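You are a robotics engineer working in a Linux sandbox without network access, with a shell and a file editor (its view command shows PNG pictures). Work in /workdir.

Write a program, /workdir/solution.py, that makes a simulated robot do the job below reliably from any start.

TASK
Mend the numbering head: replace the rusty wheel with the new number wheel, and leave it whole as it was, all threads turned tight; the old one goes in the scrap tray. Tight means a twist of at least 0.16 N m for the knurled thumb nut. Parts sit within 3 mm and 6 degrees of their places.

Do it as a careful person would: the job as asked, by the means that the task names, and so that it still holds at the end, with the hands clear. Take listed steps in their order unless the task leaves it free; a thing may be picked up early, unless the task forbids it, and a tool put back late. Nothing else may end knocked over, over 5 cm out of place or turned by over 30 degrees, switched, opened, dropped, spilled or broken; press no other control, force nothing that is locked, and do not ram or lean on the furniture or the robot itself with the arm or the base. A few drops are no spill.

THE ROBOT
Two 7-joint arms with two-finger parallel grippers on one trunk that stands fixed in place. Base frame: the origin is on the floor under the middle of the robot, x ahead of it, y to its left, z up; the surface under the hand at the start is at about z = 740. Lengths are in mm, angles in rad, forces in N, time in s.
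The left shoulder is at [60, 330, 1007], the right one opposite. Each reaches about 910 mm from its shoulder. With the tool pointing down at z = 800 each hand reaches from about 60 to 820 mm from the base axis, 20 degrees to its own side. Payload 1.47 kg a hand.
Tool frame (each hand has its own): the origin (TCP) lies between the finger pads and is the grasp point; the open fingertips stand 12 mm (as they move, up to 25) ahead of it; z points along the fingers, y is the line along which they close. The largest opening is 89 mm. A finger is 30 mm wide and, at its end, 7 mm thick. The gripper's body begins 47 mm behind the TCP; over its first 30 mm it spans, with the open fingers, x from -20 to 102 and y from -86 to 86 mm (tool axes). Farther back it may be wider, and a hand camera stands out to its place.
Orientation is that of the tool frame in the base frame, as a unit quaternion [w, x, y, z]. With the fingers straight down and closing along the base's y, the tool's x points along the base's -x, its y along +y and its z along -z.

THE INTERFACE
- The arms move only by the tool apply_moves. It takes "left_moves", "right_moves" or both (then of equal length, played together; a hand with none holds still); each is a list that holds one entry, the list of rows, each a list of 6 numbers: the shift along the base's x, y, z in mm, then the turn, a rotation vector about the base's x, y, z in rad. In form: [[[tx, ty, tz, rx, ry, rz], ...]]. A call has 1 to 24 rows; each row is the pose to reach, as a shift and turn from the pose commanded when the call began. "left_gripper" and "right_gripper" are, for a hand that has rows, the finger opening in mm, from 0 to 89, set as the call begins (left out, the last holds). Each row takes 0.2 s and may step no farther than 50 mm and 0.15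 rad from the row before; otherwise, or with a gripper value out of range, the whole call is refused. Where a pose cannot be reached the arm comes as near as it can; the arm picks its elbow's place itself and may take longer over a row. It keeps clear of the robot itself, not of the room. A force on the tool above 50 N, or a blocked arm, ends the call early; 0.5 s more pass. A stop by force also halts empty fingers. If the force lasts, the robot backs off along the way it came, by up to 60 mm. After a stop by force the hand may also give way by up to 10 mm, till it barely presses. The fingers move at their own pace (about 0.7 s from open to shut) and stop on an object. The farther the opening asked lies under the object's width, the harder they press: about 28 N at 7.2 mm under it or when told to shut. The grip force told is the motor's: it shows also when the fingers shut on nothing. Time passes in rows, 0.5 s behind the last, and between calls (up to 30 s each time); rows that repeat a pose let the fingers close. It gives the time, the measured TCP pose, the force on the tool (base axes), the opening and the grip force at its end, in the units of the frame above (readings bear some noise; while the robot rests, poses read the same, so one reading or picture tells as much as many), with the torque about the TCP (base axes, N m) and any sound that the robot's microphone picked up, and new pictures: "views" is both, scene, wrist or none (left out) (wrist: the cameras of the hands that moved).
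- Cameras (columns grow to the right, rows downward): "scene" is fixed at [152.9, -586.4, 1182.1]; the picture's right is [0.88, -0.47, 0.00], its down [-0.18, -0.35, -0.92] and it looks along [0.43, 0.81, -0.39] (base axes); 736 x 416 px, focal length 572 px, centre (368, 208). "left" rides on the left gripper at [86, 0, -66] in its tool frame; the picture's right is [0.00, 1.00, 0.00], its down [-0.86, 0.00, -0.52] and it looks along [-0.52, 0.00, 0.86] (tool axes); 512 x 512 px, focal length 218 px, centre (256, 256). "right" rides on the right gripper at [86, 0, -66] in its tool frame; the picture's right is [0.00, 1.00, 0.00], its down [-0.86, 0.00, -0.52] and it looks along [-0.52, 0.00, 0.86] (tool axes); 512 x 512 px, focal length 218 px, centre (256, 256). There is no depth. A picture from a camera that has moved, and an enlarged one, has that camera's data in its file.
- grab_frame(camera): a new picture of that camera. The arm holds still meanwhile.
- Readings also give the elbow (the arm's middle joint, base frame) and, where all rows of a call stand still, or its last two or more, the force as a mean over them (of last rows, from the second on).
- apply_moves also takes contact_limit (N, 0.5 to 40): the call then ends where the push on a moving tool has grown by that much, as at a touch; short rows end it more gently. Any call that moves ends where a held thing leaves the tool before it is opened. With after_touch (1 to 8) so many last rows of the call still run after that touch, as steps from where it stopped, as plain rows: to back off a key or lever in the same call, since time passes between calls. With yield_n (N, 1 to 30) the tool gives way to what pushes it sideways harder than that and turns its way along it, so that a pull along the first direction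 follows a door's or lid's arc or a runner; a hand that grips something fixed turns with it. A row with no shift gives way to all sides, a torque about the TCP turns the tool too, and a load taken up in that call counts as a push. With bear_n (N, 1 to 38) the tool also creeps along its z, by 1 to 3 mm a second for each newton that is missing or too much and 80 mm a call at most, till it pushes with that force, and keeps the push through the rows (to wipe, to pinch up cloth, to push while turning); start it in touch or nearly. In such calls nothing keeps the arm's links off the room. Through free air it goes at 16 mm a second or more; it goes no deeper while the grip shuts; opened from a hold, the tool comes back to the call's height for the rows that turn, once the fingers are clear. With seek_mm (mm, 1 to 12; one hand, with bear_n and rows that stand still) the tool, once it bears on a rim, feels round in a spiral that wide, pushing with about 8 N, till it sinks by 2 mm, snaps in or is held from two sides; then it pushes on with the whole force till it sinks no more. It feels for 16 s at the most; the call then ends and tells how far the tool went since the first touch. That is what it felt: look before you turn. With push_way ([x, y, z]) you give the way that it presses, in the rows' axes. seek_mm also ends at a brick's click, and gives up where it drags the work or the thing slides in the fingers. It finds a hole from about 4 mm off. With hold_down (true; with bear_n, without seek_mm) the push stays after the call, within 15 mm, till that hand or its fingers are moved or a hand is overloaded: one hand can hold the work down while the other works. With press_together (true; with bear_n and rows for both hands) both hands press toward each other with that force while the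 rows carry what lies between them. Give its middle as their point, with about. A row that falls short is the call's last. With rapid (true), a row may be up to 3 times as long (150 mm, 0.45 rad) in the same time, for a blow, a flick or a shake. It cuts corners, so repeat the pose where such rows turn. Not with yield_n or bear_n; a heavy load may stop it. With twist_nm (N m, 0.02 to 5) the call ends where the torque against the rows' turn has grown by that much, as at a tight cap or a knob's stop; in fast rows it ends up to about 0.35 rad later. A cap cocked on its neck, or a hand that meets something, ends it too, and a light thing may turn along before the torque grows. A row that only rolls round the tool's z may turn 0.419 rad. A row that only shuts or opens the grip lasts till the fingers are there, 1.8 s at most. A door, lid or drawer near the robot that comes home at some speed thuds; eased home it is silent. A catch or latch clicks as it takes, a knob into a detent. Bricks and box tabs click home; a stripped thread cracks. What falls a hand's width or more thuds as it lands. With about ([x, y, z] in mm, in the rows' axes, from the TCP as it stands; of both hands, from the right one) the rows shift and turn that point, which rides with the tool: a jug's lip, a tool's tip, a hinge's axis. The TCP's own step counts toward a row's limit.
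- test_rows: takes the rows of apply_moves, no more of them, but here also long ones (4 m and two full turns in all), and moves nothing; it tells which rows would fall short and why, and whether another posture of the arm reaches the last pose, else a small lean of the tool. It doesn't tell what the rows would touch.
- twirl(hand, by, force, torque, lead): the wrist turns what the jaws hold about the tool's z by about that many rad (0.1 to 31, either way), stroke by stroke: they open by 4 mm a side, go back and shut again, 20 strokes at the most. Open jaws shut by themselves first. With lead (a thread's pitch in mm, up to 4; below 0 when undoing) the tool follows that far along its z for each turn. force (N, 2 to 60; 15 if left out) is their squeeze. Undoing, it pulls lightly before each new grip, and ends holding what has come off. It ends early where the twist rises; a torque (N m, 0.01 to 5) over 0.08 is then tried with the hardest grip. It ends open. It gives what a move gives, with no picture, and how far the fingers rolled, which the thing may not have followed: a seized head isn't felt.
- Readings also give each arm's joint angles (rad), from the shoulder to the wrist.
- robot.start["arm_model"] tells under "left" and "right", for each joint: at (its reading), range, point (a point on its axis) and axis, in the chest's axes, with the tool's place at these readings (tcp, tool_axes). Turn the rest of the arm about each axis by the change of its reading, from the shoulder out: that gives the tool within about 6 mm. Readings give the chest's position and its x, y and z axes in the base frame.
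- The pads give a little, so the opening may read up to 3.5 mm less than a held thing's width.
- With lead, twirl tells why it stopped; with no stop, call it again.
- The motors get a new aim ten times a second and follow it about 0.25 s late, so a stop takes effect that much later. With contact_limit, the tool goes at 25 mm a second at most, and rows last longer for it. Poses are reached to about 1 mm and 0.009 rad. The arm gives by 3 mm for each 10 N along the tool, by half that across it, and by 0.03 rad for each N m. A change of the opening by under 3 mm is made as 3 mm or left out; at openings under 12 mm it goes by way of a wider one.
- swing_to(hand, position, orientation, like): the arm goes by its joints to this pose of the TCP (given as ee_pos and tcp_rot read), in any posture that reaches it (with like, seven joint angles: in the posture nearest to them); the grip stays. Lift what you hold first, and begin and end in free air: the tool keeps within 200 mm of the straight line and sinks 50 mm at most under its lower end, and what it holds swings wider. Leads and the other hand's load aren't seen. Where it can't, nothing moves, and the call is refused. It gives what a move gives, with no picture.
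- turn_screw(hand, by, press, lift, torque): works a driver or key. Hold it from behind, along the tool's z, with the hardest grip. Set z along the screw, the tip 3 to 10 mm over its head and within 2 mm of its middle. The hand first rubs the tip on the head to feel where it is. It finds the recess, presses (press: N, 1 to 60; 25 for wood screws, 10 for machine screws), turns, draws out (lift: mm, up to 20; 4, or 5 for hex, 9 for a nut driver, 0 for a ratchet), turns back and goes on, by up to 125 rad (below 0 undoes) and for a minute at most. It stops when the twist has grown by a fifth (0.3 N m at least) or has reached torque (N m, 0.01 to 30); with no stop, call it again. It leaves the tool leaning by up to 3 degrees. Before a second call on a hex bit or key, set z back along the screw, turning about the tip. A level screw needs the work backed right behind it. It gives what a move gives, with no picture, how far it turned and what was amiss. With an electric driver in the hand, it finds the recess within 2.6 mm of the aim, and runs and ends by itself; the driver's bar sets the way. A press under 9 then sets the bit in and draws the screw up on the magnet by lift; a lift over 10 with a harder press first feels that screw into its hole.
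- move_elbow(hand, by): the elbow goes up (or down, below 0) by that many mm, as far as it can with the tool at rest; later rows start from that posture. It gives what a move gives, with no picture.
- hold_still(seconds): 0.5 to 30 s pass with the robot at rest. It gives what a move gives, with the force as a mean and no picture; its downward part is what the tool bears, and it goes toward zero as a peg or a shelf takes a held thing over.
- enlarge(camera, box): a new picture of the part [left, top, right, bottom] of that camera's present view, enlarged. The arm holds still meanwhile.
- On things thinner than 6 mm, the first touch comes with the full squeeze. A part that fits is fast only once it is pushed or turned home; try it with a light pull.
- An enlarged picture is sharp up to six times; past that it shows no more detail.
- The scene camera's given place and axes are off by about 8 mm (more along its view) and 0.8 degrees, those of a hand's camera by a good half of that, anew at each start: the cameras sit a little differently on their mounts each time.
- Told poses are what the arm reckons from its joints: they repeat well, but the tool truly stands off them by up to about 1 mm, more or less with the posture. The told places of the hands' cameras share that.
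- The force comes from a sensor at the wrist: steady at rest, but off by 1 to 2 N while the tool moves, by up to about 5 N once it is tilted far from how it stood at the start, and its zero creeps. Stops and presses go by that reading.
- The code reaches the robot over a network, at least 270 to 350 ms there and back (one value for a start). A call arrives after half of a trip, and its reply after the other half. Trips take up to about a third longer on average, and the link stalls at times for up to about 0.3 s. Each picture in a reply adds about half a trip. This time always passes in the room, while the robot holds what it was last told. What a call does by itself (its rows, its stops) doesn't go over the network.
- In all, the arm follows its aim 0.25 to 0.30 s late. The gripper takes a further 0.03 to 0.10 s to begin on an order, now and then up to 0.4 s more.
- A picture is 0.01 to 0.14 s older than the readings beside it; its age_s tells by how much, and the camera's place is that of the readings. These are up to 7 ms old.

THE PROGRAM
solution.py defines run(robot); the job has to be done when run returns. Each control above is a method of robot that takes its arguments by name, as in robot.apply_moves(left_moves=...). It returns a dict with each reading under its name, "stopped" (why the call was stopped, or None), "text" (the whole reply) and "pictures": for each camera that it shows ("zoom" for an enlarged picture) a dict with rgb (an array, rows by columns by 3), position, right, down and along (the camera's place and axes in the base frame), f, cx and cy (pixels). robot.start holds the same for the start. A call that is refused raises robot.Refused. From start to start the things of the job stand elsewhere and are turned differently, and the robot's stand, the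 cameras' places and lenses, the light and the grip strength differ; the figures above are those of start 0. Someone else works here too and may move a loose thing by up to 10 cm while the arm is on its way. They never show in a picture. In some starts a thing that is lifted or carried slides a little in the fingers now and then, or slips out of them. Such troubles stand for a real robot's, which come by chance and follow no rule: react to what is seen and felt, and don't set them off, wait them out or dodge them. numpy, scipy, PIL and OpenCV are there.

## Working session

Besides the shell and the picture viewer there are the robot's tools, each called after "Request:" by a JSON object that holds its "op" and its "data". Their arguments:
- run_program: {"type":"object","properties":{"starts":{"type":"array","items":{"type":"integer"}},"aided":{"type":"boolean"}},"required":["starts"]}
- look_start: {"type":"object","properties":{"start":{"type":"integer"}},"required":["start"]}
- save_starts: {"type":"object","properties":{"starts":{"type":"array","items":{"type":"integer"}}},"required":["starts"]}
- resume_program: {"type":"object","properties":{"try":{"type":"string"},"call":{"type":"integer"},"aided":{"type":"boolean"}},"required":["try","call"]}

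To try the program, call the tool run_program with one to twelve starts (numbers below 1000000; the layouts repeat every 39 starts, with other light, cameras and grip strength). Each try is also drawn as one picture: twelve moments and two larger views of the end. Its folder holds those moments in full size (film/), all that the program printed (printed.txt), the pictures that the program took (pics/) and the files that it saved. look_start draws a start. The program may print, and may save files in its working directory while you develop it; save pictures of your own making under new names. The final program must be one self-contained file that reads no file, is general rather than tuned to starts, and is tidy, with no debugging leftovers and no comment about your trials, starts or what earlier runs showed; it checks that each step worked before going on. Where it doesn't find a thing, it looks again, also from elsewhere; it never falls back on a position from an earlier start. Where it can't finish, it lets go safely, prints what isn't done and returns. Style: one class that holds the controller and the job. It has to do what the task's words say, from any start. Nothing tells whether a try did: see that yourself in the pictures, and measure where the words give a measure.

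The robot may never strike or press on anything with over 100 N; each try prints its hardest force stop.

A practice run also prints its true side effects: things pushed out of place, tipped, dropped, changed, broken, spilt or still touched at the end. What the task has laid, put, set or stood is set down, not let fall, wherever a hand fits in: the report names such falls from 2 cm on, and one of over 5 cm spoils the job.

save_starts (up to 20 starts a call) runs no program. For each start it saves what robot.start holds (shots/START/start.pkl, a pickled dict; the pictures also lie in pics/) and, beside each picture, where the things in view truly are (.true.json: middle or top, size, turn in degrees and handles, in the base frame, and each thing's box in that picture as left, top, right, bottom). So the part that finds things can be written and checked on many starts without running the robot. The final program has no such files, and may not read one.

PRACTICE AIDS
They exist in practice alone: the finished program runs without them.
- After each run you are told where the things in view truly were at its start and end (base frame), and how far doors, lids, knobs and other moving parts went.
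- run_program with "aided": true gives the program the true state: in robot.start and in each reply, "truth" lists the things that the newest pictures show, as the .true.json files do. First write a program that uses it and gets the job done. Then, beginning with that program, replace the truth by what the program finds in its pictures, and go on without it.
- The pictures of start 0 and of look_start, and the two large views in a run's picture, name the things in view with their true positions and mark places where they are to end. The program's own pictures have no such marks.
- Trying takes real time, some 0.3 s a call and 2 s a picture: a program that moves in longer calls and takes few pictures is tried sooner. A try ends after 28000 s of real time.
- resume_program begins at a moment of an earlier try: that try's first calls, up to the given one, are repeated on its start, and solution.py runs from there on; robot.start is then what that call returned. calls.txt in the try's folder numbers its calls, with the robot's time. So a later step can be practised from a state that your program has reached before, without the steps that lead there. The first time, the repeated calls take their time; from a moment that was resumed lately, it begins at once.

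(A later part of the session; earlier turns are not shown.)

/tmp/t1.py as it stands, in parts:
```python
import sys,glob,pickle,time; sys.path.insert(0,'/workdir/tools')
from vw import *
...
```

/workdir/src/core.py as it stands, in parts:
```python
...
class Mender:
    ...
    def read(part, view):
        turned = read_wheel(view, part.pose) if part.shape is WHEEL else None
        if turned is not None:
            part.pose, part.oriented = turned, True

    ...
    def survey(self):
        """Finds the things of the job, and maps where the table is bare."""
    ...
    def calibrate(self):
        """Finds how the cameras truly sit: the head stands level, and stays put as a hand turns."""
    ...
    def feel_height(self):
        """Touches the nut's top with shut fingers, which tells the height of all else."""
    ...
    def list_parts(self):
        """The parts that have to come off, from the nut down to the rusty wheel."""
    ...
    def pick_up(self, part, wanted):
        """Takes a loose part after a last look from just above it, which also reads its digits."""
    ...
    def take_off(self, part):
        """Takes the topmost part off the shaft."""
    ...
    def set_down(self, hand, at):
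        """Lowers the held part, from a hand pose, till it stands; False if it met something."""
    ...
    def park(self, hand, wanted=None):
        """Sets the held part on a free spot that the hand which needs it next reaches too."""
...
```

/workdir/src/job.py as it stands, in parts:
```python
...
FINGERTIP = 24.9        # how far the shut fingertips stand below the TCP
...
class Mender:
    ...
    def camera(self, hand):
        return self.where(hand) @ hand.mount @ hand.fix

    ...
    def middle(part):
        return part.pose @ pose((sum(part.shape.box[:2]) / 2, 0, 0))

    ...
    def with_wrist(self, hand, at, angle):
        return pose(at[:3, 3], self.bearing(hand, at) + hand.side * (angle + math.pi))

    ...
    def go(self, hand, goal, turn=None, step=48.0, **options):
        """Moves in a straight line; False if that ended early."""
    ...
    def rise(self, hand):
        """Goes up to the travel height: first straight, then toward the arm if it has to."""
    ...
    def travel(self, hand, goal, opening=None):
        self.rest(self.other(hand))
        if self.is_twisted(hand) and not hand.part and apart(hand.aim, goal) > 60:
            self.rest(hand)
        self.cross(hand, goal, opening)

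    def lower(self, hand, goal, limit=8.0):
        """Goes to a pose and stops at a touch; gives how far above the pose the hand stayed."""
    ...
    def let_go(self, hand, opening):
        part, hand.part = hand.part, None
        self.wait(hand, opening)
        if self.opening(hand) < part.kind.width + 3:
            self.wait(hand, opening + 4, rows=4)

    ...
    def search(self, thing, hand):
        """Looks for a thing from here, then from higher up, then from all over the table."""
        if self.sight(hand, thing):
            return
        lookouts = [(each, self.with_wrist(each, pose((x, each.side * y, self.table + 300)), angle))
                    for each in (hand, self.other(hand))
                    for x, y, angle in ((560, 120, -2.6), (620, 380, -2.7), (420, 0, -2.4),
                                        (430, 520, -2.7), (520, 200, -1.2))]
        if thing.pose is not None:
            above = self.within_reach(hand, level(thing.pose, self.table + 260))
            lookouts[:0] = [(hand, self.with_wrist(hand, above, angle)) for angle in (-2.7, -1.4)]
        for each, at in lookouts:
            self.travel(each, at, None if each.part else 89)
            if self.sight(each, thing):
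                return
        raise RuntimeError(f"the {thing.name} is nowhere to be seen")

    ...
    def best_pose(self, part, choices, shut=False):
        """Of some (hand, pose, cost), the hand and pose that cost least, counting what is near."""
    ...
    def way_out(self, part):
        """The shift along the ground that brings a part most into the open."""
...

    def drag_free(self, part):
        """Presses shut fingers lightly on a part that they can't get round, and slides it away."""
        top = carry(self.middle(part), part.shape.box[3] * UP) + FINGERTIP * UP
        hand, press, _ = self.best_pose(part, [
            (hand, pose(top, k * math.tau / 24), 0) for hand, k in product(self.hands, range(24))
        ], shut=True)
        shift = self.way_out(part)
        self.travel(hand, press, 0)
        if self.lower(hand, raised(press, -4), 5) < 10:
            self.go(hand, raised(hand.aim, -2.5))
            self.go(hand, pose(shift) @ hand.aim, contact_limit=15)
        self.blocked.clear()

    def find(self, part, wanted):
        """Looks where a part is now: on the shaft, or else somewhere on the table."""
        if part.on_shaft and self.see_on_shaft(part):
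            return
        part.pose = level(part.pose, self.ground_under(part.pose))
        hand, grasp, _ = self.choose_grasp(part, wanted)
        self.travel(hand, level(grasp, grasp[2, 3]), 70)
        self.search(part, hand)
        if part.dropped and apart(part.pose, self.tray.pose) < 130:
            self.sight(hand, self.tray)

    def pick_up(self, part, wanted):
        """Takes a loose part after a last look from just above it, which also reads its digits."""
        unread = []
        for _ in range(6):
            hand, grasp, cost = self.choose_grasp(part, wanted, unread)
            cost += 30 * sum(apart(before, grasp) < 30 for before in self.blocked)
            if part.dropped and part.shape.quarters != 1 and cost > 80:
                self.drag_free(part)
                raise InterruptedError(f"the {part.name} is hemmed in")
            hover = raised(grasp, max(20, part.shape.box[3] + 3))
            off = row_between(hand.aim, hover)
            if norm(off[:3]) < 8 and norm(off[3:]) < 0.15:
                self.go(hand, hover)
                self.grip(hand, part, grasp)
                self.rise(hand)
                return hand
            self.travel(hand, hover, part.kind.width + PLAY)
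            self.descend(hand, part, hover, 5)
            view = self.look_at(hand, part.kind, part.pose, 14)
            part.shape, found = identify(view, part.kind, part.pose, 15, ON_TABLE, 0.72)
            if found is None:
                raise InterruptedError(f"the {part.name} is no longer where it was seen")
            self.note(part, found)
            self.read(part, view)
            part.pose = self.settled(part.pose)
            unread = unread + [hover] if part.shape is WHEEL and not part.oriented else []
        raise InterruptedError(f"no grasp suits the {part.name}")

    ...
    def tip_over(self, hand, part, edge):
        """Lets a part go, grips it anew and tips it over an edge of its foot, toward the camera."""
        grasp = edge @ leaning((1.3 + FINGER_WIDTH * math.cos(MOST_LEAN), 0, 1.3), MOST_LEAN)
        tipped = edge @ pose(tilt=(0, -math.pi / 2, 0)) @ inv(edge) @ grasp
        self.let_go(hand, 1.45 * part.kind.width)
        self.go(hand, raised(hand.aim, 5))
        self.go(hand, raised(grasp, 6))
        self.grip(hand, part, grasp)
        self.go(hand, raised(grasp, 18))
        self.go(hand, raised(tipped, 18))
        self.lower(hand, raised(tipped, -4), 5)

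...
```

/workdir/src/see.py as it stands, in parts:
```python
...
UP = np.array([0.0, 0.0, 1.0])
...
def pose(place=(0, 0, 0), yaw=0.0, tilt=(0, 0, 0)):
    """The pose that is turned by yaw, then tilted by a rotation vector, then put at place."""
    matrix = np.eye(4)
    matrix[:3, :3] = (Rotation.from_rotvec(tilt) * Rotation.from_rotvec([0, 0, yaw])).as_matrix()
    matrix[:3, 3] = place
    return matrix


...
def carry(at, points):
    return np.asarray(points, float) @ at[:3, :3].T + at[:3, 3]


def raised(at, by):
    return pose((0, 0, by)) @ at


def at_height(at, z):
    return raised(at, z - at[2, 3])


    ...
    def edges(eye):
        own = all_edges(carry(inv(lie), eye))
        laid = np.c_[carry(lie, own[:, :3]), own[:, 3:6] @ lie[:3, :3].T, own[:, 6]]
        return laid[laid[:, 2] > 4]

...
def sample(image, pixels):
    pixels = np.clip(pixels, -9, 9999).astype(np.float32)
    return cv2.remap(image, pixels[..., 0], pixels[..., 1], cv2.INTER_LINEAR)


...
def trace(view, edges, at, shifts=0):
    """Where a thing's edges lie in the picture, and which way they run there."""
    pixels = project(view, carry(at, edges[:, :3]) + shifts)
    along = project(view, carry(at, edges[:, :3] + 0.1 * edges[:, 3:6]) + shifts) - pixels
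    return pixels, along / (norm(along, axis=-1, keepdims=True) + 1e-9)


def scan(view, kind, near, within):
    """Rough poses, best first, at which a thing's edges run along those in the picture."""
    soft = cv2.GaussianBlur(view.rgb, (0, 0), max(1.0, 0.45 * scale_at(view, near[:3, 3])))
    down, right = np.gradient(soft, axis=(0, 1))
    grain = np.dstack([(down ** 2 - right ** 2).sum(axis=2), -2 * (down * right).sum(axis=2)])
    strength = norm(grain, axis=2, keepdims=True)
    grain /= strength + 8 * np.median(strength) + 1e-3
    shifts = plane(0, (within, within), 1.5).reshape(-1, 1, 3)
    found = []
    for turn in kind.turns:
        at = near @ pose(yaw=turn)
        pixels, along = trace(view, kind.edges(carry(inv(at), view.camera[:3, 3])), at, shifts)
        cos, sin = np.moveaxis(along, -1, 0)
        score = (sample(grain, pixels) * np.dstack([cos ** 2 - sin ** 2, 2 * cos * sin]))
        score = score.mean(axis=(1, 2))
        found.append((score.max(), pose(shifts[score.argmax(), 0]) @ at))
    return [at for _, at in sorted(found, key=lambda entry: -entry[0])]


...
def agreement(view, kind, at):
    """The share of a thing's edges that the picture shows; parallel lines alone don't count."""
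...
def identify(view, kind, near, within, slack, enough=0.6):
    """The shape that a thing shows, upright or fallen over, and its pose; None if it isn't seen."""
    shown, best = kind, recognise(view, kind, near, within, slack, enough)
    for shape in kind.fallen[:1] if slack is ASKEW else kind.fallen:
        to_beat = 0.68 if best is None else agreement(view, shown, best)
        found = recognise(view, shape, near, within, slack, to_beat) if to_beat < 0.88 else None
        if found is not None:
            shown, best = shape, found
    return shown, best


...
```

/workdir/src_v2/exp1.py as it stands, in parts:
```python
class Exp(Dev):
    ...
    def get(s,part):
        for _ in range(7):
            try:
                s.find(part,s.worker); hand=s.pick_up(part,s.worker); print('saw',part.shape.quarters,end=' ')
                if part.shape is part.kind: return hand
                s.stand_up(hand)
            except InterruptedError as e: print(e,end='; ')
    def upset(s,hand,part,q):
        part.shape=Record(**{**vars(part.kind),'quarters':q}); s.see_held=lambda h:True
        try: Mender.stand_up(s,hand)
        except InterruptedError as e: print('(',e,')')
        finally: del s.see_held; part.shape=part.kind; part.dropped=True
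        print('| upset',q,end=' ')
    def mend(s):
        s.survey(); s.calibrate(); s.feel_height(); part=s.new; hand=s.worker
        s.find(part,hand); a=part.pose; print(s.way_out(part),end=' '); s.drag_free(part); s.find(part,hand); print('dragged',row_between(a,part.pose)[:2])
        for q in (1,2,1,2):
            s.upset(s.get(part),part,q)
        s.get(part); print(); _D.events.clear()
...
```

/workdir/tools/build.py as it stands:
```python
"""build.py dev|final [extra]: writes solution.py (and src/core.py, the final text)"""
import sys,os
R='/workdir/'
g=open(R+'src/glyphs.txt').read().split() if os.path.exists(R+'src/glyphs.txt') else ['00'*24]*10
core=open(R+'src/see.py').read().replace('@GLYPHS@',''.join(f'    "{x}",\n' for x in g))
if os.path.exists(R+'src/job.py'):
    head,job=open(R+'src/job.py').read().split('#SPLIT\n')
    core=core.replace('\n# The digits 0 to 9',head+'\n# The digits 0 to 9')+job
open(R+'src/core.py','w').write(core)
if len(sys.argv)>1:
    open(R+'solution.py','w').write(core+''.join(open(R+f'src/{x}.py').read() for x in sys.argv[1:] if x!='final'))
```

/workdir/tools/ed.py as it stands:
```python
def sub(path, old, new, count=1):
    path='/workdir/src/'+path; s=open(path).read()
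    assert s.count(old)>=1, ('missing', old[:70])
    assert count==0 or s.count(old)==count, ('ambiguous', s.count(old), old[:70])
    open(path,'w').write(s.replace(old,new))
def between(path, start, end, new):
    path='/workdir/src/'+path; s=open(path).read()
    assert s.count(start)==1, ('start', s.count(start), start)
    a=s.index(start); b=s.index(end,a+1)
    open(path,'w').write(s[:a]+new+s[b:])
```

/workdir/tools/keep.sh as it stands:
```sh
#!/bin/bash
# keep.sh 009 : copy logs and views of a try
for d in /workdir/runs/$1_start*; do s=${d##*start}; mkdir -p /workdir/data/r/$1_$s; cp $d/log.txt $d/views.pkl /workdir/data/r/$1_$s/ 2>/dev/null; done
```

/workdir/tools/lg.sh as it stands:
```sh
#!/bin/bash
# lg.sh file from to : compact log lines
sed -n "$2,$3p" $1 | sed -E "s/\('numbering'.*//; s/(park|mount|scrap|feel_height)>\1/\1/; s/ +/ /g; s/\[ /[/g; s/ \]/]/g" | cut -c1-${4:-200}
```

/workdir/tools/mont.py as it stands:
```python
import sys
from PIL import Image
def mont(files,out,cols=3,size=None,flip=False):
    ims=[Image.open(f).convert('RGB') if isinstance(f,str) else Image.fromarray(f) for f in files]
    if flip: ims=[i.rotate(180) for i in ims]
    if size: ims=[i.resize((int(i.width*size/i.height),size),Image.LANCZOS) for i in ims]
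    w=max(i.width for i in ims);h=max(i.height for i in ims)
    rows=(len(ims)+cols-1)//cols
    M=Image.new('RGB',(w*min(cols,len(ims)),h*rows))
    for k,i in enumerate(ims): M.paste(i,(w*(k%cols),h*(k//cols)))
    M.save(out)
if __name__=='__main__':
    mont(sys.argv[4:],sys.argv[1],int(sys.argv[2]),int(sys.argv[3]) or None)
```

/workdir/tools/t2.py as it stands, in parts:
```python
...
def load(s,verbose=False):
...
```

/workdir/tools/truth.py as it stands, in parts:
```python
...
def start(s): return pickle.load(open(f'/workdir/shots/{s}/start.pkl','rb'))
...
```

View /workdir/view/a1.png

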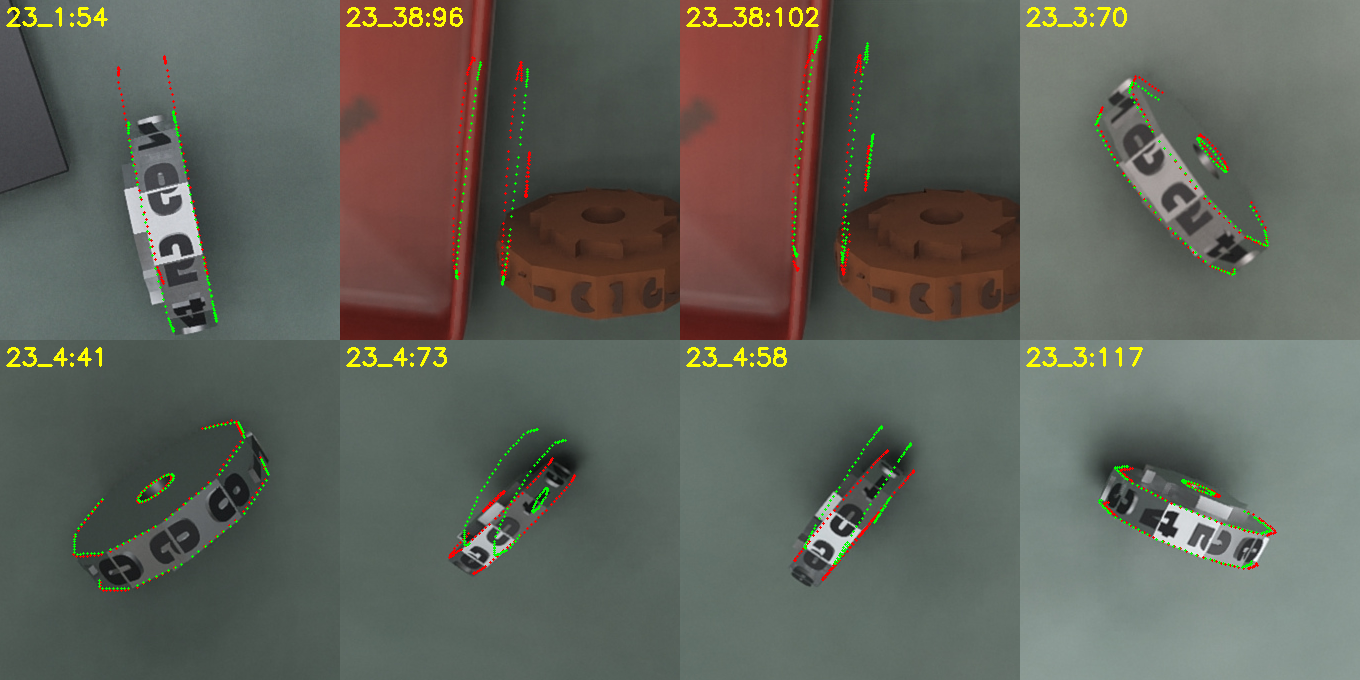

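```bash
cd /workdir && cat > /tmp/e.py <<'E'
import sys; sys.path.insert(0,'/workdir/tools')
from ed import *
between('see.py','''    for turn in kind.turns:
        at = near @ pose(yaw=turn)''','    return [at for _, at in sorted','''    for at in (near @ pose(yaw=turn) for turn in kind.turns):
        pixels, along = trace(view, kind.edges(carry(inv(at), view.camera[:3, 3])), at, shifts)
        cos, sin = np.moveaxis(along, -1, 0)
        course = np.dstack([cos ** 2 - sin ** 2, 2 * cos * sin])
        parallel = norm(course.mean(axis=1), axis=1) > 0.7
        score = (sample(grain, pixels) * course).mean(axis=(1, 2)) * ~parallel
        found.append((score.max(), pose(shifts[score.argmax(), 0]) @ at))
''')
sub('see.py','''        to_beat = 0.68 if best is None else agreement(view, shown, best)
''','''        least = 0.58 if shape.quarters == 1 else 0.68
        to_beat = least if best is None else agreement(view, shown, best)
''')
sub('job.py','''        """Looks for a thing from here, then from higher up, then from all over the table."""''',
'''        """Looks for a thing from here, then from above and beside it, then all over the table."""''')
sub('job.py','''            lookouts[:0] = [(hand, self.with_wrist(hand, above, angle)) for angle in (-2.7, -1.4)]
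''','''            lookouts[:0] = [(hand, self.with_wrist(hand, above, angle) @ pose((0, hand.side * y, 0)))
                            for angle, y in ((-2.7, 0), (-2.35, 150), (-0.8, 150))]
'''.replace('lookouts[:0] = [(hand,','nearby = [(hand,').replace('                            for angle','                      for angle')+'''            lookouts = nearby + lookouts
''')
sub('job.py','self.let_go(hand, 1.45 * part.kind.width)','self.let_go(hand, 1.9 * part.kind.width)')
between('job.py','    def drag_free(','    def find(','''    def drag_free(self, part):
        """Presses shut fingers lightly on a part and slides it away; False if they don't reach it."""
        top = carry(self.middle(part), part.shape.box[3] * UP) + FINGERTIP * UP
        choices = [(hand, pose(top, k * math.tau / 24) @ pose((x, 0, 0)), 0.3 * abs(x))
                   for hand, k, x in product(self.hands, range(24), (0, -8, 8, -16, 16))]
        hand, press, _ = self.best_pose(part, choices, shut=True)
        self.travel(hand, press, 0)
        if self.lower(hand, raised(press, -4), 5) > 10:
            self.rise(hand)
            return False
        self.go(hand, raised(hand.aim, -2.5))
        self.go(hand, pose(self.way_out(part)) @ hand.aim, contact_limit=15)
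        self.blocked.clear()
        return True

'''.replace("Presses shut fingers lightly on a part and slides it away; False if they don't reach it.","Slides a part into the open under shut fingers; False if they don't get down to it."))
sub('job.py','''        unread = []
        for _ in range(6):
''','''        unread, may_drag = [], part.dropped
        for _ in range(6):
''')
sub('job.py','''            if part.dropped and part.shape.quarters != 1 and cost > 80:
                self.drag_free(part)
                raise InterruptedError(f"the {part.name} is hemmed in")
''','''            if may_drag and part.shape.quarters != 1 and cost > 80:
                if self.drag_free(part):
                    raise InterruptedError(f"the {part.name} is hemmed in")
                may_drag = False
''')
E
python3 /tmp/e.py && python3 tools/build.py dev exp2 && python3 tools/lint.py && OMP_NUM_THREADS=1 python3 /tmp/t1.py | tr '\n' ';'
```

```text
unused method __init__
unused fn run
wheel_edges unused {'eye'}
nut_edges unused {'eye'}
undefined []
69 87;True 0.25 0.66 8.6 WHEEL1 23_1:113 2.5;True 0.25 0.93 6.0 NUT1 23_38:31 3.1;True 0.28 0.51 7.1 WHEEL1 23_3:117 2.4;True 0.28 0.66 6.5 WHEEL1 23_3:85 2.4;True 0.28 0.7 35.8 RUSTY1 23_38:68 2.5;True 0.34 0.22 47.5 WHEEL1 23_1:80 2.7;True 0.34 0.37 2.5 WHEEL1 23_3:70 2.5;True 0.35 0.69 3.1 WHEEL1 23_4:50 2.6;True 0.35 0.75 15.6 WHEEL1 23_4:109 2.8;True 0.36 0.27 46.4 WHEEL1 23_1:55 2.5;True 0.36 0.73 8.7 WHEEL1 23_4:73 2.5;True 0.37 0.37 26.7 WHEEL1 23_1:85 2.5;True 0.42 0.88 23.2 WHEEL1 23_1:54 2.3;True 0.5 0.69 0.2 WHEEL1 23_1:135 2.4;True 0.58 0.67 10.0 WHEEL1 23_4:58 2.6;True 0.65 0.65 0.5 WHEEL1 23_4:41 2.6;True 0.72 0.74 3.1 WHEEL1 23_3:131 2.5;True 0.76 0.65 0.9 WHEEL1 23_4:43 2.8;True 0.81 0.81 2.0 WHEEL1 23_1:79 2.6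;True 0.82 0.37 1.2 WHEEL1 23_1:67 2.4;True 0.82 0.81 0.9 WHEEL1 23_3:132 0.9;True 0.82 0.82 1.0 RUSTY1 23_38:99 0.9;True 0.83 0.83 0.7 RUSTY1 23_38:146 2.5;True 0.84 0.83 0.5 WHEEL1 23_3:101 2.5;2.9;False 0.58 0.44 -1 WHEEL1 23_1:68 2.5;False 0.53 0.69 -1 WHEEL1 20_1:76 2.4;False 0.47 0.58 -1 WHEEL1 23_3:78 2.5;False 0.46 0.46 -1 NUT1 20_2:101 3.2;False 0.44 0.4 -1 WHEEL1 23_1:118 2.6;False 0.43 0.41 -1 WHEEL1 20_1:95 2.4;False 0.42 0.51 -1 WHEEL1 23_4:52 2.8;False 0.41 0.43 -1 NUT1 18_8:75 0.9;
```

```bash
cd /workdir && cat src/exp1.py
```

```text
class Exp(Dev):
    def tr(s,hand,part):
        t=[t for t in s.robot.grab_frame(camera=hand.name).get('truth',[]) if 'new' in t['name']]
        return [(t['centre'],t['tilt']) for t in t]
    def get(s,part):
        for _ in range(7):
            try:
                s.find(part,s.worker); hand=s.pick_up(part,s.worker); print('saw',part.shape.quarters,end=' ')
                if part.shape is part.kind: return hand
                s.stand_up(hand)
            except InterruptedError as e: print(e,end='; ')
    def upset(s,hand,part,q):
        part.shape=Record(**{**vars(part.kind),'quarters':q}); s.see_held=lambda h:True
        try: Mender.stand_up(s,hand)
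        except InterruptedError as e: print('(',e,')')
        finally: del s.see_held; part.shape=part.kind; part.dropped=True
        print('| upset',q,end=' ')
    def mend(s):
        s.survey(); s.calibrate(); s.feel_height(); part=s.new; hand=s.worker
        s.find(part,hand); a=part.pose; print(s.way_out(part),end=' '); s.drag_free(part); s.find(part,hand); print('dragged',row_between(a,part.pose)[:2])
        for q in (1,2,1,2):
            s.upset(s.get(part),part,q)
        s.get(part); print(); _D.events.clear()
Dev=Exp
```

```bash
cd /workdir && python3 - <<'E'
s=open('/workdir/src/exp1.py').read()
a=s.index('    def mend(s):')
s=s[:a]+'''    def mend(s):
        s.survey(); s.calibrate(); s.feel_height(); part=s.new; hand=s.worker; rng=np.random.default_rng(int(s.head.pose[0,3]*100))
        for q in (2,2,1):
            s.upset(s.get(part),part,q)
        for k in range(2):
            s.find(part,hand); h=s.pick_up(part,hand)
            s.set_down(h,s.with_wrist(h,at_height(h.aim,s.table+25.5),rng.uniform(-2.6,2.6)))
            part.shape=part.kind; part.pose=pose(part.pose[:3,3]+[*rng.uniform(-30,30,2),0]); part.oriented=False
            s.travel(h,s.with_wrist(h,h.aim,rng.uniform(-2.6,2.6)))
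        s.park(s.get(part)); print()
        nut=s.list_parts()[0]; s.find(nut,hand); h=s.take_off(nut)
        for k in range(4):
            a=rng.uniform(1.2,5.1); at=s.head.pose@pose((40*math.cos(a),40*math.sin(a),0))
            at=s.best_pose(nut,[(h,pose(at[:3,3]+(z+29)*UP,y*math.tau/24),z) for y in range(24) for z in (45,55,70,85,100,115)])[1]
            s.travel(h,at); s.lower(h,at); s.let_go(h,33); nut.dropped=True; s.rise(h); print('| drop',end=' ')
            h=s.get(nut)
            if h is None: break
        print(); _D.events.clear()
Dev=Exp
'''
open('/workdir/src/exp1.py','w').write(s)
E
python3 tools/build.py dev exp1
```

```text
(no output)
```

Request:
{"op": "run_program", "data": {"starts": [1,3,4,13,18], "aided": true}}

```text
start 1: the program ran to its end; ended at 860 s after 372 calls; force stops 0; side effects: none; picture: runs/024_start1/film.png
truly, at the start (base frame, mm): numbering head stand middle [594.0, -23.0, 796.0], turned -75.0 degrees; number wheel middle [587.0, -25.0, 778.0], turned -75.0 degrees; number wheel middle [587.0, -25.0, 790.0], turned -75.0 degrees; number wheel middle [587.0, -25.0, 802.0], turned -75.0 degrees; new number wheel middle [546.0, -281.0, 746.0], turned -21.0 degrees; number wheel middle [587.0, -25.0, 826.0], turned -75.0 degrees; end plate middle [601.0, -21.0, 836.0], turned -75.0 degrees; knurled thumb nut middle [587.0, -25.0, 849.0], turned -75.0 degrees; rusty wheel middle [587.0, -25.0, 814.0], turned -75.0 degrees; scrap top [737.0, 205.0, 744.0], turned -102.0 degrees; scrap tray middle [737.0, 205.0, 751.0], turned -102.0 degrees
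truly, at the end (base frame, mm): numbering head stand middle [594.0, -23.0, 796.0], turned -75.0 degrees; number wheel middle [587.0, -25.0, 778.0], turned -75.0 degrees; new number wheel middle [552.0, 120.0, 746.0], turned 84.0 degrees; end plate middle [601.0, -21.0, 836.0], turned -75.0 degrees; scrap top [737.0, 205.0, 744.0], turned -102.0 degrees
saw 0 | upset 2 saw 2 the fingers missed the new wheel; saw 0 | upset 2 saw 2 the fingers missed the new wheel; saw 1 saw 0 | upset 1 saw 1 saw 1 saw 0 
| drop Stopped: the thumb nut is out of reach. Not done: take the head apart; put the rusty wheel in the scrap tray; fit the new wheel; put the head together and tighten the nut.
150s UP2; 187s fingers missed new wheel; 278s UP2; 317s fingers missed new wheel; 342s UP1; 634s UP1; 673s UP1

start 3: the program crashed; ended at 341 s after 185 calls; force stops 0; side effects: none; picture: runs/024_start3/film.png
truly, at the start (base frame, mm): numbering head stand middle [574.0, -139.0, 796.0], turned -124.0 degrees; number wheel middle [567.0, -135.0, 778.0], turned -124.0 degrees; number wheel middle [567.0, -135.0, 790.0], turned -124.0 degrees; number wheel middle [567.0, -135.0, 802.0], turned -124.0 degrees; new number wheel middle [618.0, -388.0, 746.0], turned -147.0 degrees; number wheel middle [567.0, -135.0, 826.0], turned -124.0 degrees; end plate middle [580.0, -143.0, 836.0], turned -124.0 degrees; knurled thumb nut middle [567.0, -135.0, 849.0], turned -124.0 degrees; rusty wheel middle [567.0, -135.0, 814.0], turned -124.0 degrees; scrap top [635.0, 99.0, 744.0], turned -76.0 degrees; scrap tray middle [635.0, 99.0, 751.0], turned -76.0 degrees
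truly, at the end (base frame, mm): 
saw 0 | upset 2 saw 2 the fingers missed the new wheel; saw 0 | upset 2 the hand met something on its way to the new wheel; the hand met something on its way to the new wheel; the hand met something on its way to the new wheel; the right arm can't get through; the right arm can't get through; the right arm can't get through; the right arm can't get through; 156s UP2; 194s fingers missed new wheel; 292s MET new wheel; 304s MET new wheel; 316s MET new wheel; 330s right arm can't get through; 334s right arm can't get through; 337s right arm can't get through; 340s right arm can't get through
Traceback (most recent call last):
  File "solution.py", line 1641, in run
    try: m.run()
         ~~~~~^^
  File "solution.py", line 1562, in run
    self.mend()
    ~~~~~~~~~^^
  File "solution.py", line 1667, in mend
    s.upset(s.get(part),part,q)
    ~~~~~~~^^^^^^^^^^^^^^^^^^^^
  File "solution.py", line 1660, in upset
    try: Mender.stand_up(s,hand)
         ~~~~~~~~~~~~~~~^^^^^^^^
  File "solution.py", line 1302, in stand_up
    part, shape = hand.part, hand.part.shape
                  ^^^^^^^^^
AttributeError: 'NoneType' object has no attribute 'part'

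start 4: the program ran to its end; ended at 1034 s after 483 calls; force stops 0; side effects: none; picture: runs/024_start4/film.png
truly, at the start (base frame, mm): numbering head stand middle [647.0, 1.0, 796.0], turned -122.0 degrees; number wheel middle [640.0, 5.0, 778.0], turned -122.0 degrees; number wheel middle [640.0, 5.0, 790.0], turned -122.0 degrees; number wheel middle [640.0, 5.0, 802.0], turned -122.0 degrees; new number wheel middle [663.0, -140.0, 746.0], turned -168.0 degrees; number wheel middle [640.0, 5.0, 826.0], turned -122.0 degrees; end plate middle [653.0, -3.0, 836.0], turned -122.0 degrees; knurled thumb nut middle [640.0, 5.0, 849.0], turned -122.0 degrees; rusty wheel middle [640.0, 5.0, 814.0], turned -122.0 degrees; scrap top [628.0, 210.0, 744.0], turned -93.0 degrees; scrap tray middle [628.0, 210.0, 751.0], turned -93.0 degrees
truly, at the end (base frame, mm): numbering head stand middle [647.0, 1.0, 796.0], turned -122.0 degrees; number wheel middle [640.0, 5.0, 778.0], turned -122.0 degrees; number wheel middle [640.0, 5.0, 790.0], turned -122.0 degrees; number wheel middle [640.0, 5.0, 802.0], turned -122.0 degrees; new number wheel middle [560.0, -123.0, 746.0], turned -103.0 degrees; number wheel middle [640.0, 5.0, 826.0], turned -122.0 degrees; end plate middle [653.0, -3.0, 836.0], turned -122.0 degrees; knurled thumb nut middle [655.0, 44.0, 772.0], turned -130.0 degrees; rusty wheel middle [640.0, 5.0, 814.0], turned -122.0 degrees; scrap top [628.0, 210.0, 744.0], turned -93.0 degrees
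saw 0 | upset 2 saw 2 the fingers missed the new wheel; saw 1 saw 0 | upset 2 saw 2 the fingers missed the new wheel; saw 1 saw 0 | upset 1 saw 1 saw 0 
| drop saw 2 saw 0 | drop the thumb nut is no longer where it was seen; the thumb nut is no longer where it was seen; the thumb nut is no longer where it was seen; the thumb nut is no longer where it was seen; the thumb nut is no longer where it was seen; the thumb nut is no longer where it was seen; the thumb nut is no longer where it was seen; 
The head is mended and its nut is tight; the rusty wheel is in the scrap tray.

start 13: the program crashed; ended at 406 s after 200 calls; force stops 0; side effects: none; picture: runs/024_start13/film.png
truly, at the start (base frame, mm): numbering head stand middle [571.0, -3.0, 796.0], turned -97.0 degrees; number wheel middle [563.0, -3.0, 778.0], turned -97.0 degrees; number wheel middle [563.0, -3.0, 790.0], turned -97.0 degrees; number wheel middle [563.0, -3.0, 802.0], turned -97.0 degrees; new number wheel middle [624.0, -242.0, 746.0], turned 18.0 degrees; number wheel middle [563.0, -3.0, 826.0], turned -97.0 degrees; end plate middle [578.0, -4.0, 836.0], turned -97.0 degrees; knurled thumb nut middle [563.0, -3.0, 849.0], turned -97.0 degrees; rusty wheel middle [563.0, -3.0, 814.0], turned -97.0 degrees; scrap top [743.0, 203.0, 744.0], turned -93.0 degrees; scrap tray middle [743.0, 203.0, 751.0], turned -93.0 degrees
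truly, at the end (base frame, mm): numbering head stand middle [571.0, -3.0, 796.0], turned -97.0 degrees; number wheel middle [563.0, -3.0, 778.0], turned -97.0 degrees; number wheel middle [563.0, -3.0, 790.0], turned -97.0 degrees; number wheel middle [563.0, -3.0, 802.0], turned -97.0 degrees; new number wheel middle [556.0, -388.0, 760.0], turned 83.0 degrees; number wheel middle [563.0, -3.0, 826.0], turned -97.0 degrees; end plate middle [578.0, -4.0, 836.0], turned -97.0 degrees; knurled thumb nut middle [563.0, -3.0, 849.0], turned -97.0 degrees; rusty wheel middle [563.0, -3.0, 814.0], turned -97.0 degrees; scrap top [743.0, 203.0, 744.0], turned -93.0 degrees
saw 0 | upset 2 saw 2 the fingers missed the new wheel; saw 1 the hand met something on its way to the new wheel; saw 1 the hand met something on its way to the new wheel; saw 1 the hand met something on its way to the new wheel; saw 1 the hand met something on its way to the new wheel; saw 1 the hand met something on its way to the new wheel; saw 1 the hand met something on its way to the new wheel; 132s UP2; 167s fingers missed new wheel; 191s UP1; 211s MET new wheel; 234s UP1; 252s MET new wheel; 275s UP1; 290s MET new wheel; 313s UP1; 328s MET new wheel; 351s UP1; 367s MET new wheel; 390s UP1; 406s MET new wheel
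Traceback (most recent call last):
  File "solution.py", line 1641, in run
    try: m.run()
         ~~~~~^^
  File "solution.py", line 1562, in run
    self.mend()
    ~~~~~~~~~^^
  File "solution.py", line 1667, in mend
    s.upset(s.get(part),part,q)
    ~~~~~~~^^^^^^^^^^^^^^^^^^^^
  File "solution.py", line 1660, in upset
    try: Mender.stand_up(s,hand)
         ~~~~~~~~~~~~~~~^^^^^^^^
  File "solution.py", line 1302, in stand_up
    part, shape = hand.part, hand.part.shape
                  ^^^^^^^^^
AttributeError: 'NoneType' object has no attribute 'part'

start 18: the program ran to its end; ended at 934 s after 420 calls; force stops 0; side effects: none; picture: runs/024_start18/film.png
truly, at the start (base frame, mm): numbering head stand middle [456.0, 34.0, 796.0], turned -53.0 degrees; number wheel middle [449.0, 29.0, 778.0], turned -53.0 degrees; number wheel middle [449.0, 29.0, 790.0], turned -53.0 degrees; number wheel middle [449.0, 29.0, 802.0], turned -53.0 degrees; new number wheel middle [522.0, -197.0, 746.0], turned 9.0 degrees; number wheel middle [449.0, 29.0, 826.0], turned -53.0 degrees; end plate middle [461.0, 38.0, 836.0], turned -53.0 degrees; knurled thumb nut middle [449.0, 29.0, 849.0], turned -53.0 degrees; rusty wheel middle [449.0, 29.0, 814.0], turned -53.0 degrees; scrap top [630.0, 137.0, 744.0], turned -97.0 degrees; numbering head leaflet middle [787.0, -293.0, 873.0], turned -111.0 degrees; scrap tray middle [630.0, 137.0, 751.0], turned -97.0 degrees
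truly, at the end (base frame, mm): numbering head stand middle [456.0, 34.0, 796.0], turned -53.0 degrees; number wheel middle [449.0, 29.0, 778.0], turned -53.0 degrees; number wheel middle [449.0, 29.0, 790.0], turned -53.0 degrees; number wheel middle [449.0, 29.0, 802.0], turned -53.0 degrees; new number wheel middle [429.0, -128.0, 746.0], turned -177.0 degrees; number wheel middle [449.0, 29.0, 826.0], turned -53.0 degrees; end plate middle [461.0, 38.0, 836.0], turned -53.0 degrees; knurled thumb nut middle [401.0, 26.0, 772.0], turned -69.0 degrees; rusty wheel middle [449.0, 29.0, 814.0], turned -53.0 degrees; scrap top [630.0, 137.0, 744.0], turned -97.0 degrees
saw 0 | upset 2 saw 2 the fingers missed the new wheel; saw 1 saw 0 | upset 2 saw 2 the fingers missed the new wheel; saw 1 saw 0 | upset 1 saw 1 saw 0 
| drop the thumb nut is hemmed in; the thumb nut is hemmed in; the thumb nut is no longer where it was seen; the thumb nut is no longer where it was seen; the thumb nut is no longer where it was seen; the thumb nut is no longer where it was seen; the thumb nut is no longer where it was seen; 
The head is mended and its nut is tight; the rusty wheel is in the scrap tray.
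```

```bash
cd /workdir && tools/keep.sh 024; f=data/r/024_13/log.txt; n=$(grep -n 'SETBACK UP1' $f | head -1 | cut -d: -f1); tools/lg.sh $f $((n-4)) $((n+11)) 170; echo; f=data/r/024_3/log.txt; n=$(grep -n 'SETBACK the hand met' $f | head -1 | cut -d: -f1); tools/lg.sh $f $((n-18)) $((n+1)) 200;  n=$(grep -n "SETBACK the right arm" $f | head -1 | cut -d: -f1); tools/lg.sh $f $((n-14)) $((n)) 260
```

```text
96 187s r pick_up>pick_up>grip>descend>lower [600.5 -406.3 766.7 y-146.2 t-0.0,0.1] aim[-0. -0. -0.1] F[0.3 -0.5 -0.2] M0.02 o52.1 j2.4,-1.16 
97 189s r pick_up>pick_up>grip>wait [600.6 -406.1 767.1 y-146.2 t-0.0,0.0] aim[-0.1 -0.2 -0.5] F[-0.4 0.1 2.3] M0.01 o42.1 j2.4,-1.16 
98 191s r pick_up>pick_up>rise [600.3 -406.0 906.1 y-146.2 t0.1,0.0] aim[0.2 -0.3 -0.1] F[0.4 0. -1.2] M0.0 o42.1 j2.2,-1.03 
== pick_up right
== SETBACK UP1
99 193s r stand_up>stand_up>cross [557.1 -389.4 906.1 y173.3 t-0.2,0.0] aim[-0.4 -0.5 -0.1] F[0.4 -0.3 -1.3] M0.0 o42.1 j2.0,-0.29 
100 LOOK p23 r stand_up>stand_up>see_held>look_at ('new numbe', [557.0, -387.0, 899.0], 84.0, 90)
 FIT p23 WHEEL1 q0.87 n42 [557.0 -389.6 877.8 y173.4 t-0.2,-0.0]
101 200s r stand_up>stand_up>lower [556.1 -390.1 767.2 y173.2 t0.2,-0.1] aim[0.5 0.1 -0.] F[-0.2 -0.1 -0.1] M0.0 o42.1 j2.3,-0.51 CONTACT
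102 202s r stand_up>stand_up>lower [556.2 -390.2 767.2 y173.2 t0.2,-0.1] aim[0.4 0.2 -0.] F[0. -0.4 -0.3] M0.0 o42.1 j2.3,-0.51 CONTACT
103 203s r stand_up>stand_up>tip_over>let_go>wait [556.2 -390.1 767.2 y173.2 t0.2,-0.1] aim[0.4 0.1 -0.] F[0.3 -0.2 -0.5] M0.0 o75.9 j2.3,-0.51 
104 204s r stand_up>stand_up>tip_over [556.3 -390.2 771.9 y173.2 t0.2,-0.1] aim[0.3 0.2 0.3] F[0.1 -0.1 -0.5] M0.0 o75.9 j2.2,-0.50 
105 208s r stand_up>stand_up>tip_over [532.5 -386.6 772.9 y173.5 t-7.1,-60.9] aim[-0.4 -0.6 0.3] F[0. -0.2 -0.7] M0.05 o75.9 j2.0,-1.61 
106 210s r stand_up>stand_up>tip_over>grip>descend>lower [532.2 -388.0 774.2 y173.3 t-7.3,-60.9] aim[0. 0. 0.] F[0.1 -0.5 -0.5] M0.08 o75.9 j2.0,-1.61 right hand out of r
107 211s r stand_up>stand_up>tip_over>grip>descend>lower [533.1 -387.1 771.6 y173.5 t-7.2,-60.9] aim[0. 0. 0.] F[0.4 -0.4 -0.3] M0.06 o75.9 j2.0,-1.67 right hand out of r
== SETBACK the hand met something on its way to the new wheel

== FIND new wheel real 286
 BEST r [428.9 134.8 766.1 y-146.7 t0.0,0.0] 0.1
132 279s r find>find>cross>rise [432.2 138.5 863.5 y-128.5 t-18.5,14.4] aim[-0.1 -0.1 -0.2] F[0.4 0.6 0.1] M-0.02 o51.6 j0.7,0.03 
133 280s r find>find>cross>rise [430.8 136.3 905.0 y-128.5 t-18.7,14.3] aim[0.1 0.5 0.4] F[-0.3 0.5 0.] M0.01 o51.6 j0.7,0.07 
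134 282s r find>find>cross [431.9 138.0 906.5 y-131.4 t-15.9,12.9] aim[0. 0. 0.] F[0.3 0.5 -0.1] M-0.02 o69.6 j0.7,0.06 right hand out of reach, approached as far as the arm can: row 2 (row 2: joint 4
135 283s r find>find>cross [432.4 139.4 906.6 y-131.9 t-15.8,12.5] aim[0. 0. 0.] F[0.1 0.6 -0.3] M-0.01 o69.6 j0.7,0.07 right hand out of reach, approached as far as the arm can: row 1 (row 1: joint 4
136 284s r find>find>cross [433.2 139.8 906.4 y-132.0 t-15.3,12.2] aim[0. 0. 0.] F[-0.2 0.5 -0.3] M0.0 o69.6 j0.7,0.07 right hand out of reach, approached as far as the arm can: row 1 (row 1: joint 4 
137 LOOK p30 r find>find>search>sight>spot
138 LOOK p31 r find>find>search>sight>look_at
 FIT p31 WHEEL q0.65 n42 [428.8 135.1 743.7 y15.9 t0.3,0.0]
 FIT p31 WHEEL2 q0.91 n42 [428.8 135.1 740.6 y15.9 t0.3,0.0]
== find None
 BEST r [428.8 135.1 766.1 y-146.1 t0.0,0.0] 0.1
139 288s r pick_up>pick_up>cross [433.8 140.9 907.0 y-132.5 t-15.3,12.4] aim[0. 0. 0.] F[0.2 0.5 -0.1] M-0.01 o51.6 j0.7,0.08 right hand out of reach, approached as far as the arm can: row 1 (row 1: j
140 289s r pick_up>pick_up>cross [434.9 141.6 907.7 y-132.5 t-15.1,12.0] aim[0. 0. 0.] F[-0.1 0.7 0.2] M0.01 o51.6 j0.8,0.08 right hand out of reach, approached as far as the arm can: row 1 (row 1: jo
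141 290s r pick_up>pick_up>cross [435.9 143.1 907.8 y-133.2 t-14.7,11.8] aim[0. 0. 0.] F[0.4 0.5 -0.2] M-0.02 o51.6 j0.8,0.09 right hand out of reach, approached as far as the arm can: row 1 (row 1: j
142 291s r pick_up>pick_up>descend>lower [435.5 142.8 906.2 y-133.2 t-14.7,11.8] aim[0. 0. 0.] F[0.1 0.5 0.] M-0.01 o51.6 j0.8,0.09 right hand out of reach, approached as far as the arm can: row 1 (ro
143 292s r pick_up>pick_up>descend>lower [436.3 144.1 904.8 y-133.7 t-14.5,12.1] aim[0. 0. 0.] F[0.1 0.4 0.2] M-0.01 o51.6 j0.8,0.10 right hand out of reach, approached as far as the arm can: row 1 (r
== SETBACK the hand met something on its way to the new wheel
== FIND new wheel real 299
168 LOOK p37 r find>find>search>sight>look_at
 FIT p37 WHEEL q0.68 n42 [428.9 135.1 743.6 y15.8 t0.3,0.0]
 FIT p37 WHEEL2 q0.94 n6 [428.9 135.1 740.5 y15.7 t0.3,0.0]
== find None
 BEST r [428.9 135.1 766.1 y-74.3 t0.0,0.0] 0.4
 BEST r [428.9 135.1 777.5 y-135.0 t0.0,0.0] 0.0
169 322s r pick_up>pick_up>drag_free>cross [445.5 156.1 904.2 y-133.3 t-12.0,9.6] aim[0. 0. 0.] F[0.1 0.3 0.1] M-0.01 o0.0 j0.9,0.09 right hand out of reach, approached as far as the arm can: row 1 (row 1: joint 4 at its end (1 is at the shoul
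170 323s r pick_up>pick_up>drag_free>cross [445.5 155.8 904.4 y-133.3 t-12.0,9.6] aim[0. 0. 0.] F[0.1 0.4 0.3] M-0.01 o0.0 j0.9,0.09 right hand out of reach, approached as far as the arm can: row 1 (row 1: joint 4 at its end (1 is at the shoul
171 324s r pick_up>pick_up>drag_free>cross [446.3 157.3 904.5 y-133.3 t-12.0,9.5] aim[0. 0. 0.] F[0.2 0.2 0.1] M-0.02 o0.0 j0.9,0.10 right hand out of reach, approached as far as the arm can: row 1 (row 1: joint 4 at its end (1 is at the shoul
172 325s r pick_up>pick_up>drag_free>lower [446.5 157.1 903.3 y-133.3 t-12.0,9.6] aim[0. 0. 0.] F[0.2 0.7 -0.1] M-0.01 o0.0 j0.9,0.10 right hand out of reach, approached as far as the arm can: row 1 (row 1: joint 4 at its end (1 is at the shoul
173 326s r pick_up>pick_up>drag_free>lower [447.4 157.5 902.3 y-133.3 t-12.0,9.6] aim[0. 0. 0.] F[0. 0.4 0.3] M-0.01 o0.0 j0.9,0.10 right hand out of reach, approached as far as the arm can: row 1 (row 1: joint 4 at its end (1 is at the shoul
174 328s r pick_up>pick_up>cross [447.4 158.2 902.3 y-131.5 t-11.6,9.3] aim[0. 0. 0.] F[0.3 0.4 0.1] M-0.02 o51.2 j0.9,0.07 right hand out of reach, approached as far as the arm can: row 1 (row 1: joint 4 at its end (1 is at the shoul
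175 329s r pick_up>pick_up>cross [447.8 158.4 903.0 y-130.5 t-11.3,9.2] aim[0. 0. 0.] F[0.3 0.6 0.1] M-0.01 o51.2 j0.9,0.04 right hand out of reach, approached as far as the arm can: row 1 (row 1: joint 4 at its end (1 is at the shoul
176 330s r pick_up>pick_up>cross [447.7 158.5 903.2 y-129.5 t-11.5,9.1] aim[0. 0. 0.] F[0.3 0.5 0.1] M-0.01 o51.2 j0.8,0.03 right hand out of reach, approached as far as the arm can: row 1 (row 1: joint 4 at its end (1 is at the shoul
== SETBACK the right arm can't get through
```

```bash
cd /workdir && for s in 4 18; do f=data/r/024_$s/log.txt; n=$(grep -n 'SETBACK the thumb nut is no longer' $f | head -1 | cut -d: -f1); tools/lg.sh $f $((n-11)) $((n)) 150; done
```

```text
417 LOOK p71 l find>find>search>sight>spot
418 LOOK p72 l find>find>search>sight>look_at ('knurled t', [655.0, 44.0, 772.0], -130.0, 0)
 FIT p72 NUT q1.00 n2 [654.4 43.8 763.4 y0.0 t-0.0,-0.1]
== find None
 BEST l [661.0 52.9 796.0 y54.0 t-9.3,6.7] 23.5
419 889s l pick_up>pick_up>cross [661.6 53.1 904.5 y54.0 t-9.1,6.5] aim[-0.6 -0.2 0.] F[1. -0.5 -0.1] M-0.05 o39.1 j0.2,-1.82 
420 893s l pick_up>pick_up>descend>lower [660.7 53.3 815.9 y53.9 t-9.1,6.6] aim[0.2 -0.4 0.1] F[0.7 -0.4 -0.3] M-0.05 o38.8 j0.2,-1.86 
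421 LOOK p73 l pick_up>pick_up>look_at ('knurled t', [655.0, 44.0, 772.0], -130.0, 0)
 FIT p73 NUT q0.12 n7 None
 FIT p73 NUT2 q0.12 n7 None
 FIT p73 NUT1 q0.47 n42 None
== SETBACK the thumb nut is no longer where it was seen
 FIT p66 NUT q0.67 n14 [401.5 25.0 762.4 y-0.0 t0.2,-0.3]
 FIT p66 NUT2 q0.45 n14 None
 FIT p66 NUT1 q0.25 n42 None
== find None
 BEST r [396.5 23.4 796.3 y-162.0 t3.5,-10.9] 22.0
387 856s r pick_up>pick_up>cross [396.4 23.1 904.4 y-161.9 t3.6,-10.7] aim[0.1 0.2 0.3] F[0.2 0.4 0.3] M0.0 o38.7 j1.3,0.74 
388 861s r pick_up>pick_up>descend>lower [396.3 23.4 815.7 y-162.0 t3.5,-11.1] aim[0.2 -0. 0.4] F[0.1 0.4 0.4] M0.0 o38.7 j0.9,1.08 
389 LOOK p67 r pick_up>pick_up>look_at ('knurled t', [401.0, 26.0, 772.0], -69.0, 0)
 FIT p67 NUT q0.40 n14 None
 FIT p67 NUT2 q0.29 n14 None
 FIT p67 NUT1 q0.21 n42 None
== SETBACK the thumb nut is no longer where it was seen
```

```bash
cd /workdir && python3 tools/vw.py a1 024_4:73 024_18:66,67; f=data/r/024_1/log.txt; tools/lg.sh $f $(($(wc -l < $f)-9)) 9999 150; python3 - <<'E'
import sys; sys.path.insert(0,'tools')
import pickle,numpy as np
from scipy.spatial.transform import Rotation as R
s=pickle.load(open('shots/0/start.pkl','rb'))
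m=s['arm_model']['right']; print(m['range'])
P,A=np.array(m['point']),np.array(m['axis'])
for j in np.arange(2.2,4,0.15):
    w=R.from_rotvec(A[3]*(j-m['at'][3])).apply(P[5]-P[3])+P[3]; print('%.2f:%.0f'%(j,np.linalg.norm(w-P[1])),end=' ')
E
grep -h "stand_up>stand_up>cross " data/r/02[134]_*/log.txt | sed -E 's/\[ +/[/; s/ +/ /g' | awk '{h=($3=="l")?330:-330; x=substr($5,2); printf "%.0f ", sqrt((x-60)^2+($6-h)^2)}'
```

```text
 FIT p80 NUT q0.63 n112 None
 FIT p80 NUT2 q0.41 n112 None
371 LOOK p81 r find>find>search>sight>look_at
 FIT p81 NUT q0.68 n14 [892.8 -122.9 739.5 y-0.0 t-4.1,3.1]
 FIT p81 NUT2 q0.39 n14 None
 FIT p81 NUT1 q0.35 n42 None
== find None
 BEST l [892.8 -122.9 769.5 y90.0 t0.0,0.0] inf
372 860s r withdraw>rest>cross [440.6 -459.6 1080.0 y-55.8 t0.3,-0.2] aim[-0.5 -0.4 0.3] F[0.5 -0.2 -0.3] M0.02 o69.9 j-0.4,-2.40 
real 1212
[[-3.05433, 3.05433], [-2.02458, 2.05949], [-3.05433, 3.05433], [-0.05236, 3.15905], [-3.05433, 3.05433], [-1.65806, 3.10669], [-3.05433, 3.05433]]
2.20:405 2.35:367 2.50:326 2.65:284 2.80:240 2.95:196 3.10:151 3.25:108 3.40:70 3.55:54 3.70:74 3.85:113 500 500 499 499 501 501 500 501 500 500 500 540 540 540 539 540 540 540 540 540 540 540 500 
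```

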